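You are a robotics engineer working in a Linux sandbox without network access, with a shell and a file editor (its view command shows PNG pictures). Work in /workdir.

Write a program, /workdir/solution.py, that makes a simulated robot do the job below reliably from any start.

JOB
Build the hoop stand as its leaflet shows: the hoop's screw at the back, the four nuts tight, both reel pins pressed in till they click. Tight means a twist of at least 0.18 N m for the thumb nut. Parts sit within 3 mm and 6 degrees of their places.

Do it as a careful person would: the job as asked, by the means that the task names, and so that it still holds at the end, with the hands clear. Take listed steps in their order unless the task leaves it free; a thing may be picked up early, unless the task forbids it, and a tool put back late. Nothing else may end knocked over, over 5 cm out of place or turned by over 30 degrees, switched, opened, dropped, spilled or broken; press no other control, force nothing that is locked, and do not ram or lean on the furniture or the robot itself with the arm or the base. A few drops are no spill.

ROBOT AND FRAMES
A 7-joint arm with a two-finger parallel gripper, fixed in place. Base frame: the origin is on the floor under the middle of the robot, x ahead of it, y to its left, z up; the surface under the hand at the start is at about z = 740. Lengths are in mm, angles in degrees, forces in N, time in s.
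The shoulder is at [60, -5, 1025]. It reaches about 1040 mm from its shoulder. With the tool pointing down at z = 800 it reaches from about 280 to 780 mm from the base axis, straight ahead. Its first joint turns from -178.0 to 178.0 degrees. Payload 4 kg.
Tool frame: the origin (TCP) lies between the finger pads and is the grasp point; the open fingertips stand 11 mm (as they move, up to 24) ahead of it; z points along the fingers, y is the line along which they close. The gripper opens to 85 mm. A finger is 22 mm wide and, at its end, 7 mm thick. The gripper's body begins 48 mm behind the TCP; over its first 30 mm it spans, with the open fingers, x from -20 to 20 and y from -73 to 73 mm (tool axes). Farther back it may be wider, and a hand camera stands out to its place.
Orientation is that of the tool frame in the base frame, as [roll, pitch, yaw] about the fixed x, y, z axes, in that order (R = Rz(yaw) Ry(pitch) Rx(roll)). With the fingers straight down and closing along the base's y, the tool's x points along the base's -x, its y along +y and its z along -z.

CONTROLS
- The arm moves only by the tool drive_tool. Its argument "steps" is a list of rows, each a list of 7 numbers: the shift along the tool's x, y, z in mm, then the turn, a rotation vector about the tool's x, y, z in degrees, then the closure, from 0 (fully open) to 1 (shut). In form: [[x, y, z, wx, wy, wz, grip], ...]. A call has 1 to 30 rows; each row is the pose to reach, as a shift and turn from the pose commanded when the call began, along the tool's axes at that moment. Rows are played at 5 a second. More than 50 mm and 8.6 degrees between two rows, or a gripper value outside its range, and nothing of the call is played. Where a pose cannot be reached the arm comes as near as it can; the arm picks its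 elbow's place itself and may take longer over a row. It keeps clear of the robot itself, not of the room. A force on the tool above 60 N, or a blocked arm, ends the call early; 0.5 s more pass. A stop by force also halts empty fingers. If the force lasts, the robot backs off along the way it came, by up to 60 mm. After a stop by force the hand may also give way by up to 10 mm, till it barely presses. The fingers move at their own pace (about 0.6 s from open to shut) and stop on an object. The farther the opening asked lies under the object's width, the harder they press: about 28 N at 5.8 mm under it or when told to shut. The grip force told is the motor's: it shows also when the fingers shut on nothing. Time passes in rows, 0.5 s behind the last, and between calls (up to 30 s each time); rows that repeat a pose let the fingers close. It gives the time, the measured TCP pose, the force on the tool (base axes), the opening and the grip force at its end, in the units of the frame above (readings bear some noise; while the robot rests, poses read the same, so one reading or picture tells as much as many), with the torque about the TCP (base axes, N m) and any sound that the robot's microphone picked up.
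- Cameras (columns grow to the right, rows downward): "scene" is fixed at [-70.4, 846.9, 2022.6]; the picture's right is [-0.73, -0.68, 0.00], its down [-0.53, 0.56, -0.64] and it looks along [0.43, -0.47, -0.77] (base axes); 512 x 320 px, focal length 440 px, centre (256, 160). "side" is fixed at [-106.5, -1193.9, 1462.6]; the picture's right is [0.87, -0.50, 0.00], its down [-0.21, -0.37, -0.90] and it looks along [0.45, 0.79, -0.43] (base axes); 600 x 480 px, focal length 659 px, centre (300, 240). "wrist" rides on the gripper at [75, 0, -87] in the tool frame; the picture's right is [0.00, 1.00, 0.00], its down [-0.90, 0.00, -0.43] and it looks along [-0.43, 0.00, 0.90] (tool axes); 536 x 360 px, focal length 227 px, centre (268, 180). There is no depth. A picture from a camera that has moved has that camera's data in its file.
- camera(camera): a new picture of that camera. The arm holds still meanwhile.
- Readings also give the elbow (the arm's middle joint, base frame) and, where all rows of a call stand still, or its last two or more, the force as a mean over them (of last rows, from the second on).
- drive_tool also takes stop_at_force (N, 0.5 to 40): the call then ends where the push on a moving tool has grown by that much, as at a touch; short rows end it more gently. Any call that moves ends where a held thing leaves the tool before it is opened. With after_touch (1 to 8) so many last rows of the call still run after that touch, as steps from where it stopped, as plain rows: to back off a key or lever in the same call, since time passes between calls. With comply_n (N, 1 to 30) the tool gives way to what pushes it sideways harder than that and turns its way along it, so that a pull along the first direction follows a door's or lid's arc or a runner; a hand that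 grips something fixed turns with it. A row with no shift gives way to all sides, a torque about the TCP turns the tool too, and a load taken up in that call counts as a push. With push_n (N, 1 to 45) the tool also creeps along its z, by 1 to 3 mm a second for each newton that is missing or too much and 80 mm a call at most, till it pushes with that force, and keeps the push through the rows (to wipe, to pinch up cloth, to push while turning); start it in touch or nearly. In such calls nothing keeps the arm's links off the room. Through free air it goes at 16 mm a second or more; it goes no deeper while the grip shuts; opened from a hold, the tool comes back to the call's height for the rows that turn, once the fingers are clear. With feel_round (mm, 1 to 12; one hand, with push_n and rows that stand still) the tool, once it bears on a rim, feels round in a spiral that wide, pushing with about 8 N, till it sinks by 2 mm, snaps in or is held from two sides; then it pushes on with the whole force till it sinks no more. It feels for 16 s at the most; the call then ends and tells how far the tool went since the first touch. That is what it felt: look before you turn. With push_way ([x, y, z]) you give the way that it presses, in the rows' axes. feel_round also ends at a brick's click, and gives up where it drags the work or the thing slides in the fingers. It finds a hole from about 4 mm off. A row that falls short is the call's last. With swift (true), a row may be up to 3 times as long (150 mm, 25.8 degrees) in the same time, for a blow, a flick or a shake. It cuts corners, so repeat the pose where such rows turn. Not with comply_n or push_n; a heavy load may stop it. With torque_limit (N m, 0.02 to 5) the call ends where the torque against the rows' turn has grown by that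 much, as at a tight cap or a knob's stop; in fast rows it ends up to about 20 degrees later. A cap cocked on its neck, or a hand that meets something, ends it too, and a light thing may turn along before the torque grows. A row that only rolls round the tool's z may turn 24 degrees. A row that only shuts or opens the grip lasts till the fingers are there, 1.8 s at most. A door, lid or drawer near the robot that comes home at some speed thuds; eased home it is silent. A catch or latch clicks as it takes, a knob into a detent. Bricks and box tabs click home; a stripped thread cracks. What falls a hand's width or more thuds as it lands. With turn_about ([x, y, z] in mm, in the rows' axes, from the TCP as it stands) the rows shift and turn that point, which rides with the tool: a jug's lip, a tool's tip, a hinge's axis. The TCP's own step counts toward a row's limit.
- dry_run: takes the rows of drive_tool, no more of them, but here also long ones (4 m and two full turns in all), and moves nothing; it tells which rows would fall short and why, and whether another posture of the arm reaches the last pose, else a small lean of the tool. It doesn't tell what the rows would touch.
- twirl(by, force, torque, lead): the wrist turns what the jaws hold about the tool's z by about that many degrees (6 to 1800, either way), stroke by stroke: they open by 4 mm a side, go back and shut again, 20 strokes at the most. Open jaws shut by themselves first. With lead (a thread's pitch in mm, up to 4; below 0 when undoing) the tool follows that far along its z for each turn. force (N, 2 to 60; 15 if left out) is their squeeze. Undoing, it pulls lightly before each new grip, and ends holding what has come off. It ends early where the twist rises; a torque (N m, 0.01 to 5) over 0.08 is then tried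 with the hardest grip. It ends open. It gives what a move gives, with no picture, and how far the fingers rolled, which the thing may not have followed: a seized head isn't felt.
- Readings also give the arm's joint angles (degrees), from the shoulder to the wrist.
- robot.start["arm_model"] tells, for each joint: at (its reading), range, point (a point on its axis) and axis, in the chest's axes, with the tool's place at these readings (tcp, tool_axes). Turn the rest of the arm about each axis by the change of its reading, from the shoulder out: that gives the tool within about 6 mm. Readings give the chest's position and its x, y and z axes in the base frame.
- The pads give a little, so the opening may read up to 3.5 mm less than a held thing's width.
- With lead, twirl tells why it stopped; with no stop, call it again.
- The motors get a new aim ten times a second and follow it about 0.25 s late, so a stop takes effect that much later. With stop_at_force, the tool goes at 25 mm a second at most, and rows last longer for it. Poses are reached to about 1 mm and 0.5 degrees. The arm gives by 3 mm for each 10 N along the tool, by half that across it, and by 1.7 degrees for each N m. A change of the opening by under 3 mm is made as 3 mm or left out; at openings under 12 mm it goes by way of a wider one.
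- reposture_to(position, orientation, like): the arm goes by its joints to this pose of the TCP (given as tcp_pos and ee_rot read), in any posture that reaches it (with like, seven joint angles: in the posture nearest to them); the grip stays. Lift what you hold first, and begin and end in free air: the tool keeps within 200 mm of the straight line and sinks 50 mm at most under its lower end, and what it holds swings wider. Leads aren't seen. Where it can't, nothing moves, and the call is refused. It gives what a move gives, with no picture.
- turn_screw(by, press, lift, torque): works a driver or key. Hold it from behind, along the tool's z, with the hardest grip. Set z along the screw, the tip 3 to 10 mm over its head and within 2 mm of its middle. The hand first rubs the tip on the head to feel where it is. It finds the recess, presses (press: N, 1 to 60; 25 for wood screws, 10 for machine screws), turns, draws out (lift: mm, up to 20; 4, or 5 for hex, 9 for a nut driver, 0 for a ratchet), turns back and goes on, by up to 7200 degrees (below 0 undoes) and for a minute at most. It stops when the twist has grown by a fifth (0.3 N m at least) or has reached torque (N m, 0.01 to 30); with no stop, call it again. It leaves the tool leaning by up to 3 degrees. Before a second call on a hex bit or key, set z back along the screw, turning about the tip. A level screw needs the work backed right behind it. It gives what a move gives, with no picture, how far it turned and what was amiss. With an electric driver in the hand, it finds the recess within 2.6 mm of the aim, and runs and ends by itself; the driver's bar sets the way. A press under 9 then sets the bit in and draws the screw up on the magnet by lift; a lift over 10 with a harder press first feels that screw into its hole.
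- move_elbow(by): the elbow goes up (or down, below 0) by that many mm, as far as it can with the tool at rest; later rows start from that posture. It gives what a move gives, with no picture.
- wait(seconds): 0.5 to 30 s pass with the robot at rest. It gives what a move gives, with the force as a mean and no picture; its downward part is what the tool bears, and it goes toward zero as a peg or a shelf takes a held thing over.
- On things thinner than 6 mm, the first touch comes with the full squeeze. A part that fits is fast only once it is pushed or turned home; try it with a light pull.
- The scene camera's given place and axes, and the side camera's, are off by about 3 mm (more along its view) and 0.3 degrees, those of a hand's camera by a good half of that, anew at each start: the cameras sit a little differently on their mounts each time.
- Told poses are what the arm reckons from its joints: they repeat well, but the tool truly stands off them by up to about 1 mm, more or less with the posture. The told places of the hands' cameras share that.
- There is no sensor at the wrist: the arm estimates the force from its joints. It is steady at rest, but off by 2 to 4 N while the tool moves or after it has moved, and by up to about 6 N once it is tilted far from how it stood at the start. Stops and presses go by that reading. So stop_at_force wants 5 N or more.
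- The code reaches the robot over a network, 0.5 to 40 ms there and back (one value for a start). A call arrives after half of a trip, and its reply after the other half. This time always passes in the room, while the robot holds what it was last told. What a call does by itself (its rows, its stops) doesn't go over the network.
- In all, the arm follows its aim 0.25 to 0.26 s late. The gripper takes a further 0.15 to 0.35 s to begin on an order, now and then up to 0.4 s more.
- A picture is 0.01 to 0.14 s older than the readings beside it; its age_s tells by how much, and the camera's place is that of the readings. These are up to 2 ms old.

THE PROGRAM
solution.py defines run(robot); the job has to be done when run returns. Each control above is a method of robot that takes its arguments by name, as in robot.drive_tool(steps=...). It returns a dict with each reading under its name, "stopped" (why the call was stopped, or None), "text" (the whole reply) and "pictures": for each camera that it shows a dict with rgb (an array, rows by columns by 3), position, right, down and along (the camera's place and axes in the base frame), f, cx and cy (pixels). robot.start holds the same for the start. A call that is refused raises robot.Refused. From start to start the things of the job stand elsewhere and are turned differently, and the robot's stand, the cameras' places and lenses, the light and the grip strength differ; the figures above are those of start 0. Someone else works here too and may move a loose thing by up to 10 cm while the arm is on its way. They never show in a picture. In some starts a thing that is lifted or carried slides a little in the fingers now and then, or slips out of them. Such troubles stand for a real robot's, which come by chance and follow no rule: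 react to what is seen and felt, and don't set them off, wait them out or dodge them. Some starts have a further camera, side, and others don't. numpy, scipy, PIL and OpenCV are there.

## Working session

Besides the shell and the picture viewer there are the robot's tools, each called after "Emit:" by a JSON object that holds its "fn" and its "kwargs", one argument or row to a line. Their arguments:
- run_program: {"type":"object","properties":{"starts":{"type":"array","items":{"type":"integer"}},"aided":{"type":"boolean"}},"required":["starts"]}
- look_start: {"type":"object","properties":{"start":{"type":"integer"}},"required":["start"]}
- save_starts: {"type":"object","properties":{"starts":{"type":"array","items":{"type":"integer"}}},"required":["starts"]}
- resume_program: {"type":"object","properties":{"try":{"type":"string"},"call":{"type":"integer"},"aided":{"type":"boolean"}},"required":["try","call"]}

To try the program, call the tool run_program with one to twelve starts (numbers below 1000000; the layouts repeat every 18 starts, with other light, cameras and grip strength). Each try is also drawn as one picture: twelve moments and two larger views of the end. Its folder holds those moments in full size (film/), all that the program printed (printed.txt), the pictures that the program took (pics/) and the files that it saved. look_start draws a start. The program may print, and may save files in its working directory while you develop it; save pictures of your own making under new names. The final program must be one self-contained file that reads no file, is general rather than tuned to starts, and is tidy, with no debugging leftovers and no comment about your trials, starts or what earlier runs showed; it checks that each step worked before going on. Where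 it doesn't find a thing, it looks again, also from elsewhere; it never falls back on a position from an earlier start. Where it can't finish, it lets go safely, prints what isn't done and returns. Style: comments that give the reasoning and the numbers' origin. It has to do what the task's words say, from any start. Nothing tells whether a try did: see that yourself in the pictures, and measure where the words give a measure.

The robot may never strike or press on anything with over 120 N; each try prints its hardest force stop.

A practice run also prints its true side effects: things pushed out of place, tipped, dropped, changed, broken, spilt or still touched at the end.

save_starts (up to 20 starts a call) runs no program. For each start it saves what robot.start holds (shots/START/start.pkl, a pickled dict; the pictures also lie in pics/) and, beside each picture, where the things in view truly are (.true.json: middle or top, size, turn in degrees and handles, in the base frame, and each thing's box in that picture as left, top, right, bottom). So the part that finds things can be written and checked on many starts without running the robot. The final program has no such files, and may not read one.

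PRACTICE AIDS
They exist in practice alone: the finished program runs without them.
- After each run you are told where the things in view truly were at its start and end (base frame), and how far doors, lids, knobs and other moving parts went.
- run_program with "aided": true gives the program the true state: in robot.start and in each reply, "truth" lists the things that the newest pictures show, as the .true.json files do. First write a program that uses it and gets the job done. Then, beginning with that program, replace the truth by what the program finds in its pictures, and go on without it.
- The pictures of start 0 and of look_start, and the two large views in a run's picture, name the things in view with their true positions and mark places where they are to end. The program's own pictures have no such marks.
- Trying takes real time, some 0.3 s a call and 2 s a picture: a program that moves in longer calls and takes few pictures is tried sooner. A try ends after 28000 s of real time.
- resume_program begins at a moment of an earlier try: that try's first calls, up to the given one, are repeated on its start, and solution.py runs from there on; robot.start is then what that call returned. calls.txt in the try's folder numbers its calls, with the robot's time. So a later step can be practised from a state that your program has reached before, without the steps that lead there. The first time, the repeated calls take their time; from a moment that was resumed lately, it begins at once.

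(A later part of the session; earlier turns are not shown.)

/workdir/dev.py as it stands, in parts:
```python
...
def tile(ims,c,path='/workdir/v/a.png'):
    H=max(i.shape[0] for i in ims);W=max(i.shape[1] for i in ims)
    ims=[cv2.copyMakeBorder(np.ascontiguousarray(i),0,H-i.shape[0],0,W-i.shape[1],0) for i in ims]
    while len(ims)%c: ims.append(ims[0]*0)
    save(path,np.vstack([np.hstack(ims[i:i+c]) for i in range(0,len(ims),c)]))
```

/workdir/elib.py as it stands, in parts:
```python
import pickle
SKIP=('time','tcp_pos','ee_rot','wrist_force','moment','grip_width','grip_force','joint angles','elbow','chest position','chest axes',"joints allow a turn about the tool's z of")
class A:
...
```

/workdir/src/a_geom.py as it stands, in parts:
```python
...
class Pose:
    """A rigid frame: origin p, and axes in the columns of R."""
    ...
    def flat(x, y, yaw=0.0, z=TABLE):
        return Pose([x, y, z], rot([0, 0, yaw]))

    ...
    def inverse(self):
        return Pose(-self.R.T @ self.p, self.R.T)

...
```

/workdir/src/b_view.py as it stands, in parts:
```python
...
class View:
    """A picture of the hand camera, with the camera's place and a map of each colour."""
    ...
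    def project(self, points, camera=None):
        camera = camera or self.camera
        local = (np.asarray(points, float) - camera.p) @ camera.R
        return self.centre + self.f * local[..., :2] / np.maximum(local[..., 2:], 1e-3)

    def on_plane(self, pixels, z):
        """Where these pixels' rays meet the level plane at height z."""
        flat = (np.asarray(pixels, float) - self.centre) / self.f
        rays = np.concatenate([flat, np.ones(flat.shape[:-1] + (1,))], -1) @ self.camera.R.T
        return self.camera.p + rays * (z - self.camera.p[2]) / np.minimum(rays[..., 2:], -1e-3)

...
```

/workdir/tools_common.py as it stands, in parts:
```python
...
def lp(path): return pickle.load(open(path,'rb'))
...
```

View /workdir/v/a.png

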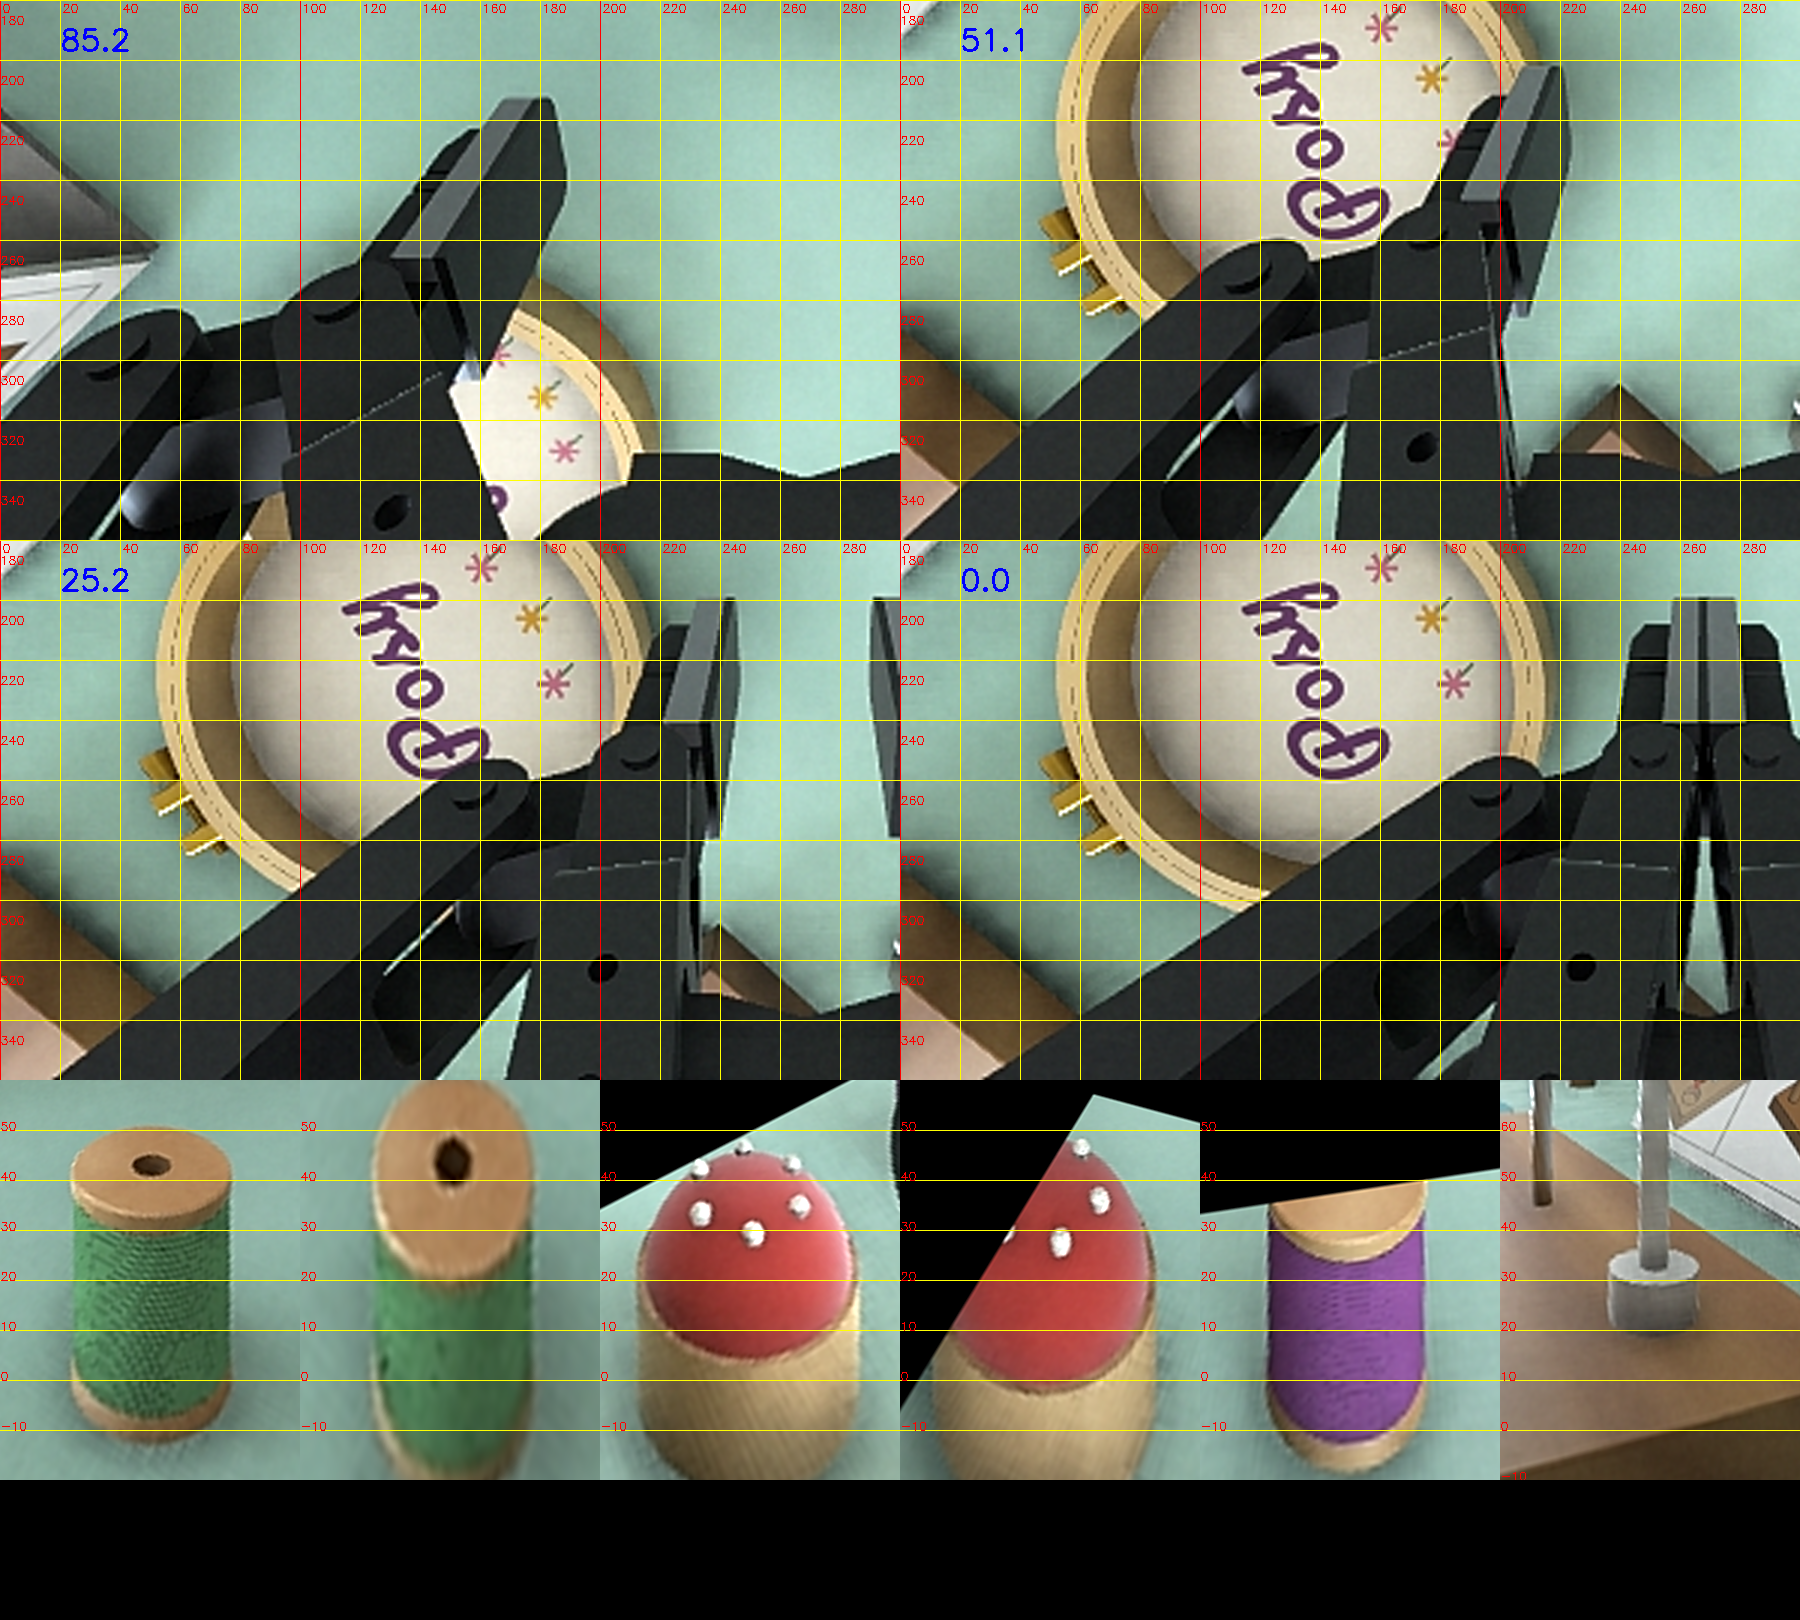

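```bash
cd /workdir; python - <<'E'
from dev import *
ims=[]
for i in (2,5,6,7):
    D=lp(f'runs/004_start18/s{i}.pkl'); P=D.get('P',D); print(i,P['position']); im=cv2.resize(P['rgb'],None,fx=1.5,fy=1.5)
    for u in range(0,536,50): cv2.line(im,(int(u*1.5),0),(int(u*1.5),540),(255,255,0),1); cv2.putText(im,str(u),(int(u*1.5)+2,12),0,.4,(255,0,0))
    for w in range(0,360,50): cv2.line(im,(0,int(w*1.5)),(900,int(w*1.5)),(255,255,0),1); cv2.putText(im,str(w),(0,int(w*1.5)+12),0,.4,(255,0,0))
    ims.append(im)
tile(ims,2)
E
```

```text
2 [ 487.8  -37.5 1180.6]
5 [ 776.9  -62.1 1200.7]
6 [ 682.4  359.9 1201. ]
7 [ 363.8  653.1 1200.8]
```

View /workdir/v/a.png

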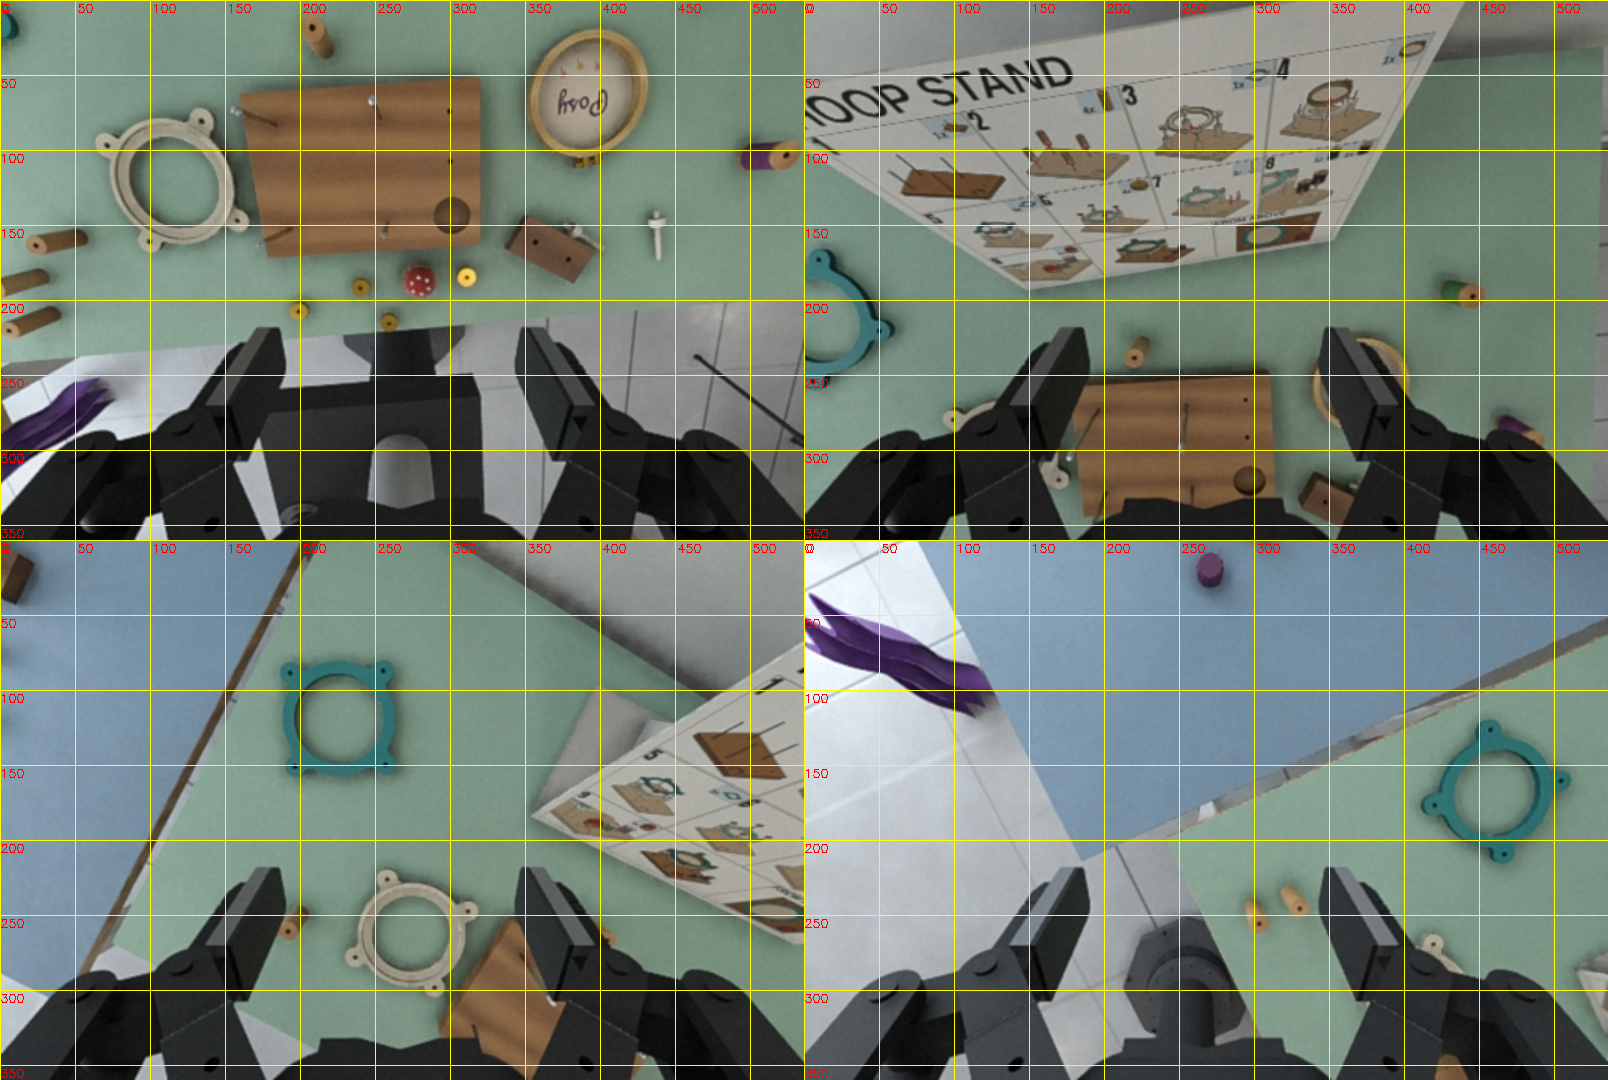

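```bash
cd /workdir; python - <<'E'
from dev import *
from scipy.optimize import least_squares
def V(i,r='004_start18'):
    D=lp(f'runs/{r}/s{i}.pkl'); return View(D.get('P',D))
v5,v6=V(5),V(6)
def res(p):
    F=Pose.flat(p[0],p[1],p[2]); w,lean,L=p[3:6]; up=np.array([0,np.sin(np.radians(lean)),np.cos(np.radians(lean))])
    c=lambda sx,t: F(np.array([sx*w/2,0,p[6]])+up*t*L)
    def line(v,a,b,px):
        a,b=v.project(a),v.project(b); d=(b-a)/np.linalg.norm(b-a); return d[0]*(px[1]-a[1])-d[1]*(px[0]-a[0])
    return np.r_[v5.project(c(-1,0))-[150,193],v5.project(c(1,0))-[354,160],v6.project(c(-1,0))-[353,184],line(v5,c(1,0),c(1,1),(440,0)),line(v5,c(-1,0),c(-1,1),(0,108)),line(v6,c(-1,0),c(-1,1),(535,68)),line(v5,c(-1,1),c(1,1),(0,55)),line(v5,c(-1,1),c(1,1),(300,4)),p[6]*.1]
s=least_squares(res,[750,0,-90,420,30,297,0]); print(s.x,s.fun); F=Pose.flat(*s.x[:3]); print(F.inverse()(v6.on_plane([397,97],740)), F.inverse()(v5.on_plane([[440,40],[530,32]],740)),F.inverse()(v6.on_plane([[320,10],[470,100]],740)))
# wood tones
def tone(v,px): 
    return np.median(v.tone[px[1]-2:px[1]+3,px[0]-2:px[0]+3].reshape(-1,3),0)
v=V(2)
for n,px in dict(base=(220,120),base2=(280,80),base3=(200,150),block=(370,168),pillar=(212,30),pillar2=(42,160),hoop=(356,85)).items(): print(n,tone(v,px))
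for f,pts in (('010_start4/left',dict(base=(330,150),base2=(380,190),base3=(260,205),pil=(268,137),pil2=(20,212),block=(470,240))),('014_start4/s8',dict(base=(350,140),pil=(373,197),b2=(480,60))),('013_start4/s0',dict(base=(480,110),b2=(450,170),pil=(500,143)))):
    v=View(lp(f'runs/{f}.pkl')['P'])
    for n,px in pts.items(): print(f,n,tone(v,px))
E
```

```text
[740.53 -23.8  -85.34 420.54  29.15 305.21   1.84] [-2.15  1.13 -1.67 -0.54 -1.43 -0.31 -0.85 -1.62 -0.79 -1.37  1.34  0.18]
[-207.16  191.33    0.  ] [[407.74 198.93   0.  ]
 [580.1  184.74   0.  ]] [[-416.29  270.73    0.  ]
 [ -73.99  247.8     0.  ]]
base [ 0.47 -0.26 -0.38]
base2 [ 0.49 -0.27 -0.44]
base3 [ 0.46 -0.23 -0.39]
block [ 0.42 -0.11 -0.56]
pillar [ 0.42 -0.28 -0.42]
pillar2 [ 0.44 -0.32 -0.68]
hoop [ 0.31 -0.29 -0.37]
010_start4/left base [ 0.44 -0.21 -0.24]
010_start4/left base2 [ 0.44 -0.19 -0.26]
010_start4/left base3 [ 0.47 -0.25 -0.44]
010_start4/left pil [ 0.42 -0.25 -0.32]
010_start4/left pil2 [ 0.37 -0.31 -0.53]
010_start4/left block [ 0.41 -0.14 -0.42]
014_start4/s8 base [ 0.47 -0.21 -0.41]
014_start4/s8 pil [ 0.4  -0.24 -0.42]
014_start4/s8 b2 [ 0.48 -0.26 -0.47]
013_start4/s0 base [ 0.5  -0.3  -0.63]
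013_start4/s0 b2 [ 0.5  -0.3  -0.49]
013_start4/s0 pil [ 0.41 -0.31 -0.1 ]
```

```bash
cd /workdir; ls; ls src runs; cat mk.sh; cat src/a_geom.py
```

```text
col.py
col2.py
dev.py
e1.py
e10.py
e11.py
e12.py
e13.py
e14.py
e2.py
e3.py
e4.py
e5.py
e6.py
e7.py
e8.py
e9.py
elib.py
explore_lib.py
fm.npy
last.sh
mk.sh
mont.py
pics
runs
shots
solution.py
src
start0
t1.py
t2.py
t3.py
tools_common.py
v
runs:
002_start0
003_start0
004_start18
004_start19
004_start20
007_start4
008_start4
009_start4
010_start4
011_start4
012_start4
013_start4
014_start4
015_start4
016_start4
017_start4
018_start4
019_start4
020_start4

src:
a_geom.py
b_view.py
d_arm.py
#!/bin/bash
cat src/*.py "$@" > solution.py
import cv2
import numpy as np
from scipy.spatial.transform import Rotation

TABLE = 740.0
UP = np.array([0.0, 0.0, 1.0])


def rot(vector):
    """Rotation matrix of a rotation vector in degrees."""
    return cv2.Rodrigues(np.radians(np.asarray(vector, float)))[0]


def rotvec(matrix):
    return Rotation.from_matrix(matrix).as_rotvec(degrees=True)


def wrap(angle, period=360.0):
    return (angle + period / 2) % period - period / 2


def heading(angle):
    return np.array([np.cos(np.radians(angle)), np.sin(np.radians(angle)), 0.0])


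def bearing(vector):
    return float(np.degrees(np.arctan2(vector[1], vector[0])))


def apart(a, b):
    """Distance between two places as seen from above."""
    return float(np.hypot(a[0] - b[0], a[1] - b[1]))


class Pose:
    """A rigid frame: origin p, and axes in the columns of R."""

    def __init__(self, p, R=None):
        self.p = np.array(p, float)
        self.R = np.eye(3) if R is None else np.array(R, float)

    @staticmethod
    def flat(x, y, yaw=0.0, z=TABLE):
        return Pose([x, y, z], rot([0, 0, yaw]))

    def __call__(self, points):
        return np.asarray(points, float) @ self.R.T + self.p

    def __matmul__(self, other):
        return Pose(self(other.p), self.R @ other.R)

    def inverse(self):
        return Pose(-self.R.T @ self.p, self.R.T)

    def shifted(self, by):
        return Pose(self.p + by, self.R)

    def stepped(self, step):
        """This frame after a shift and a turn (six numbers) along its own axes."""
        return self @ Pose(step[:3], rot(step[3:]))

    @property
    def yaw(self):
        return bearing(self.R[:, 0])

    @property
    def lean(self):
        """Angle between the frame's z and the vertical."""
        return float(np.degrees(np.arccos(np.clip(self.R[2, 2], -1, 1))))
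```

```bash
cd /workdir; cat src/b_view.py
```

```text
# ---------------------------------------------------------------- pictures

# Colours as (log R/G, log B/G) less those of the green mat, which takes out the light's cast
# and the exposure: middle and spread of each, measured on the parts.
COLOURS = {
    "mat": ((0.0, 0.0), (0.06, 0.06)),
    "cream": ((0.2, 0.02), (0.05, 0.07)),
    "wood": ((0.41, -0.25), (0.11, 0.11)),
    "teal": ((-0.5, 0.09), (0.2, 0.08)),
    "green": ((-0.24, -0.28), (0.12, 0.11)),
    "purple": ((0.66, 0.58), (0.25, 0.22)),
    "red": ((0.85, 0.01), (0.22, 0.09)),
    "brass": ((0.39, -0.85), (0.16, 0.2)),
}

# Outline of the open gripper's left half in the hand camera's picture, with 5 px to spare.
OPEN_HAND = [(268, 360), (0, 360), (0, 290), (62, 276), (100, 268), (152, 220), (170, 210),
             (194, 210), (196, 245), (168, 312), (182, 345), (205, 324), (268, 324)]

# The hand camera in the tool frame; its axes are the picture's right, down and line of sight.
CAMERA = Pose([75, 0, -87], np.array([[0, 1, 0], [-0.9022, 0, -0.4314], [-0.4314, 0, 0.9022]]).T)


def chroma(rgb):
    """log R/G, log B/G and log brightness of each pixel; the 6 keeps black from blowing up."""
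    level = np.log(rgb + 6)
    return np.dstack([level[..., 0] - level[..., 1], level[..., 2] - level[..., 1], level.mean(2)])


class View:
    """A picture of the hand camera, with the camera's place and a map of each colour."""

    def __init__(self, picture, mount=None, mat=None):
        axes = np.array([picture[key] for key in ("right", "down", "along")], float).T
        self.told = Pose(picture["position"], Rotation.from_matrix(axes).as_matrix())
        self.camera = self.told if mount is None else self.told.stepped(mount)
        self.f = picture["f"]
        self.centre = np.array([picture["cx"], picture["cy"]]) - 0.5
        self.rgb = picture["rgb"].astype(np.float32)
        self.clear = np.ones(self.rgb.shape[:2], np.float32)
        half = np.array(OPEN_HAND)
        cv2.fillPoly(self.clear, [half, half * [-1, 1] + [self.rgb.shape[1], 0]], 0)
        self.tone = chroma(cv2.GaussianBlur(self.rgb, (0, 0), 0.7))
        self.mat = self.mat_tone(mat)
        self.tone -= self.mat
        self.maps = {}

    def mat_tone(self, known):
        """The commonest pale green in the picture; the known tone if there is too little of it."""
        tones = self.tone[self.clear > 0]
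        green = -tones[:, 0] - tones[:, 1]
        tones = tones[(tones[:, 0] < -0.02) & (tones[:, 1] < 0.02) & (green > 0.17) & (green < 0.45)]
        if len(tones) < 3000:
            return np.float32([-0.18, -0.11, 4.95]) if known is None else known
        middle = np.median(tones, 0)
        return np.median(tones[np.abs(tones[:, :2] - middle[:2]).max(1) < 0.06], 0)

    def colour(self, name):
        """1 where this colour is the likeliest, 0 elsewhere. Names may be joined by '+'."""
        if not self.maps:
            misfit = np.array([(((self.tone[..., :2] - np.float32(middle)) / np.float32(spread)) ** 2).sum(2)
                               for middle, spread in COLOURS.values()])
            best = np.where(misfit.min(0) < 9, misfit.argmin(0), -1)
            self.maps = {key: (best == i).astype(np.float32) for i, key in enumerate(COLOURS)}
            self.maps["cream"] *= self.tone[..., 2] > -0.6
            self.maps["dark"] = (self.tone[..., 2] < -0.95).astype(np.float32)
        if name not in self.maps:
            self.maps[name] = np.max([self.maps[key] for key in name.split("+")], 0)
        return self.maps[name]

    def project(self, points, camera=None):
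        camera = camera or self.camera
        local = (np.asarray(points, float) - camera.p) @ camera.R
        return self.centre + self.f * local[..., :2] / np.maximum(local[..., 2:], 1e-3)

    def on_plane(self, pixels, z):
        """Where these pixels' rays meet the level plane at height z."""
        flat = (np.asarray(pixels, float) - self.centre) / self.f
        rays = np.concatenate([flat, np.ones(flat.shape[:-1] + (1,))], -1) @ self.camera.R.T
        return self.camera.p + rays * (z - self.camera.p[2]) / np.minimum(rays[..., 2:], -1e-3)

    @staticmethod
    def sample(image, pixels, method=cv2.INTER_LINEAR):
        """Values of an image at a two-dimensional array of pixels; 0 outside it."""
        pixels = np.clip(pixels, -9, 9999).astype(np.float32)
        return cv2.remap(image, pixels[..., 0], pixels[..., 1], method)

    def from_above(self, image, corner, size, step, z):
        """The image laid onto the level plane at z: rows along y, columns along x, from corner."""
        lens = np.array([[self.f, 0, self.centre[0]], [0, self.f, self.centre[1]], [0, 0, 1]])
        plane = np.column_stack([[step, 0, 0], [0, step, 0], np.r_[corner, z] - self.camera.p])
        return cv2.warpPerspective(image, lens @ self.camera.R.T @ plane, size,
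                                   flags=cv2.INTER_LINEAR | cv2.WARP_INVERSE_MAP)


# ---------------------------------------------------------------- fitting outlines

class Edge:
    """Points along an upright wall's top edge in a part's frame, and the way out of the material.

    A 'hole' is darker than the face round it. An 'outline' parts the part's colour from whatever
    is behind it; where the wall faces the camera that happens at the wall's foot, if it is given.
    """

    def __init__(self, points, outward, role, colour=None, foot=None):
        self.points, self.outward = np.array(points, float), np.array(outward, float)
        self.role, self.colour, self.foot = role, colour, foot

    @staticmethod
    def circle(x, y, z, radius, role, colour=None, foot=None, arc=(0, 360)):
        """A round edge; with a radius below zero the material is outside it."""
        count = int(np.clip(abs(radius) * (arc[1] - arc[0]) / 110, 20 * (arc[1] - arc[0]) / 360, 120))
        ways = np.array([heading(a) for a in np.linspace(*arc, count, endpoint=False)])
        return Edge([x, y, z] + abs(radius) * ways, np.sign(radius) * ways, role, colour, foot)

    @staticmethod
    def box(length, width, z, colour):
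        points, outward = [], []
        for angle, reach, half in ((0, length, width), (90, width, length),
                                   (180, length, width), (270, width, length)):
            for along in np.arange(4 - half / 2, half / 2 - 3, 4.0):
                points.append(heading(angle) * reach / 2 + heading(angle + 90) * along + z * UP)
                outward.append(heading(angle))
        return Edge(points, outward, "outline", colour, 0.0)

    def measure(self, view, pose, camera, window):
        """Looks for this edge within `window` px of where it should be.

        Returns the edge's points that are in sight, their normals in the picture, the pixels at
        which the edge was found, and whether it was.
        """
        points, outward = self.points.copy(), self.outward
        if self.role == "outline":
            facing = ((pose.inverse()(camera.p) - points) * outward).sum(1) > 0
            if self.foot is None:
                points, outward = points[~facing], outward[~facing]
            else:
                points[facing, 2] = self.foot
        if not len(points):
            return points, np.zeros((0, 2)), np.zeros((0, 2)), np.zeros(0, bool)
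        pixels = view.project(pose(points), camera)
        tangent = view.project(pose(points + 0.1 * np.cross(UP, outward)), camera) - pixels
        normal = tangent[:, ::-1] * [1, -1] / (np.linalg.norm(tangent, axis=1)[:, None] + 1e-9)
        normal *= np.sign(((view.project(pose(points + 0.1 * outward), camera) - pixels) * normal).sum(1))[:, None]

        # Profiles across the edge in quarter pixels; `gap` samples (1.75 px) is clear of the blur.
        gap = 7
        offsets = np.arange(-int(4 * window) - gap, int(4 * window) + gap + 1) / 4
        grid = pixels[:, None] + offsets[None, :, None] * normal[:, None]
        seen = view.sample(view.clear, grid).min(1) > 0.99
        profile = cv2.GaussianBlur(view.sample(view.rgb, grid, cv2.INTER_CUBIC), (0, 1), 2.0, sigmaY=1e-3)
        slope = np.gradient(profile, axis=1)[:, gap:-gap] * 4
        if self.role == "hole":
            strength = np.maximum(-slope.sum(2) / np.sqrt(3), 0)
            gate = 1.0
        else:
            change = profile[:, 2 * gap:] - profile[:, :-2 * gap]
            strength = np.maximum((slope * change).sum(2) / (np.linalg.norm(change, axis=2) + 1e-6), 0)
            own = view.sample(view.colour(self.colour), grid)
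            gate = own[:, :-2 * gap] * (1 - own[:, 2 * gap:]) if self.role == "outline" else own[:, :-2 * gap]
        offsets = offsets[gap:-gap]
        peak = np.zeros(strength.shape, bool)
        peak[:, 1:-1] = (strength[:, 1:-1] >= strength[:, :-2]) & (strength[:, 1:-1] > strength[:, 2:])
        merit = strength * gate * peak * np.exp(-0.5 * (offsets / window) ** 2)
        best = np.clip(merit.argmax(1), 1, len(offsets) - 2)
        rows = np.arange(len(points))
        left, middle, right = (strength[rows, best + k] for k in (-1, 0, 1))
        offset = offsets[best] + np.clip((right - left) / (4 * middle - 2 * left - 2 * right + 1e-6), -1, 1) / 4
        found = merit[rows, best] > 2.0
        return points[seen], normal[seen], (pixels + offset[:, None] * normal)[seen], found[seen]


class Fit:
    """A part's pose, the share of its outline in sight that agrees, and that outline's size."""

    def __init__(self, pose, share, count, mount=None, spread=None):
        self.pose, self.share, self.count, self.mount, self.spread = pose, share, count, mount, spread


def fit_edges(views, edges, pose, leeway, windows=(4, 2.5, 1.5, 1.5), frame=None, mount=None):
    """Moves a part until its edges lie on those in the pictures.

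    leeway: how far (mm, degrees) the pose may be off along and about the axes of `frame`, which
    is the part's own if none is given. With `mount`, the camera's seat on the hand is fitted too.
    """
    frame = frame or pose
    inside = frame.inverse() @ pose
    leeway = np.r_[leeway, np.zeros(6) if mount is None else [1.8, 1.8, 3.0, 0.2, 0.2, 0.2]]
    free = np.flatnonzero(leeway)
    state = np.r_[np.zeros(6), np.zeros(6) if mount is None else mount]

    def placed(state):
        return (frame.stepped(state[:6]) @ inside,
                [view.camera if mount is None else view.told.stepped(state[6:]) for view in views])

    for window in windows:
        now, cameras = placed(state)
        marks = [[np.concatenate(column) for column in zip(*(edge.measure(view, now, camera, window)
                                                             for edge in edges))]
                 for view, camera in zip(views, cameras)]
        found = np.concatenate([mark[3] for mark in marks])
        if found.sum() < 8:
            return Fit(pose, 0.0, 0, mount)

        def misses(state):
            now, cameras = placed(state)
            return np.concatenate([((view.project(now(points), camera) - pixels) * normal).sum(1)
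                                   for view, camera, (points, normal, pixels, _) in zip(views, cameras, marks)])

        for softness in (window / 2, window / 3, window / 4):
            miss = misses(state)
            slopes = np.array([(misses(state + 0.01 * np.eye(12)[i]) - miss) / 0.01 for i in free]).T
            # Neighbouring points share their errors, so each counts as if it were 0.7 px off.
            weight = found / (1 + (miss / softness) ** 2) ** 2 / 0.7 ** 2
            normal = slopes.T @ (weight[:, None] * slopes) + np.diag(leeway[free] ** -2.0)
            state[free] -= np.linalg.solve(normal, slopes.T @ (weight * miss) + state[free] / leeway[free] ** 2)
    good = found & (np.abs(misses(state)) < 0.8)
    spread = np.zeros(12)
    spread[free] = np.sqrt(np.diag(np.linalg.inv(normal)))
    return Fit(placed(state)[0], float(good.mean()), int(good.sum()), state[6:], spread)
```

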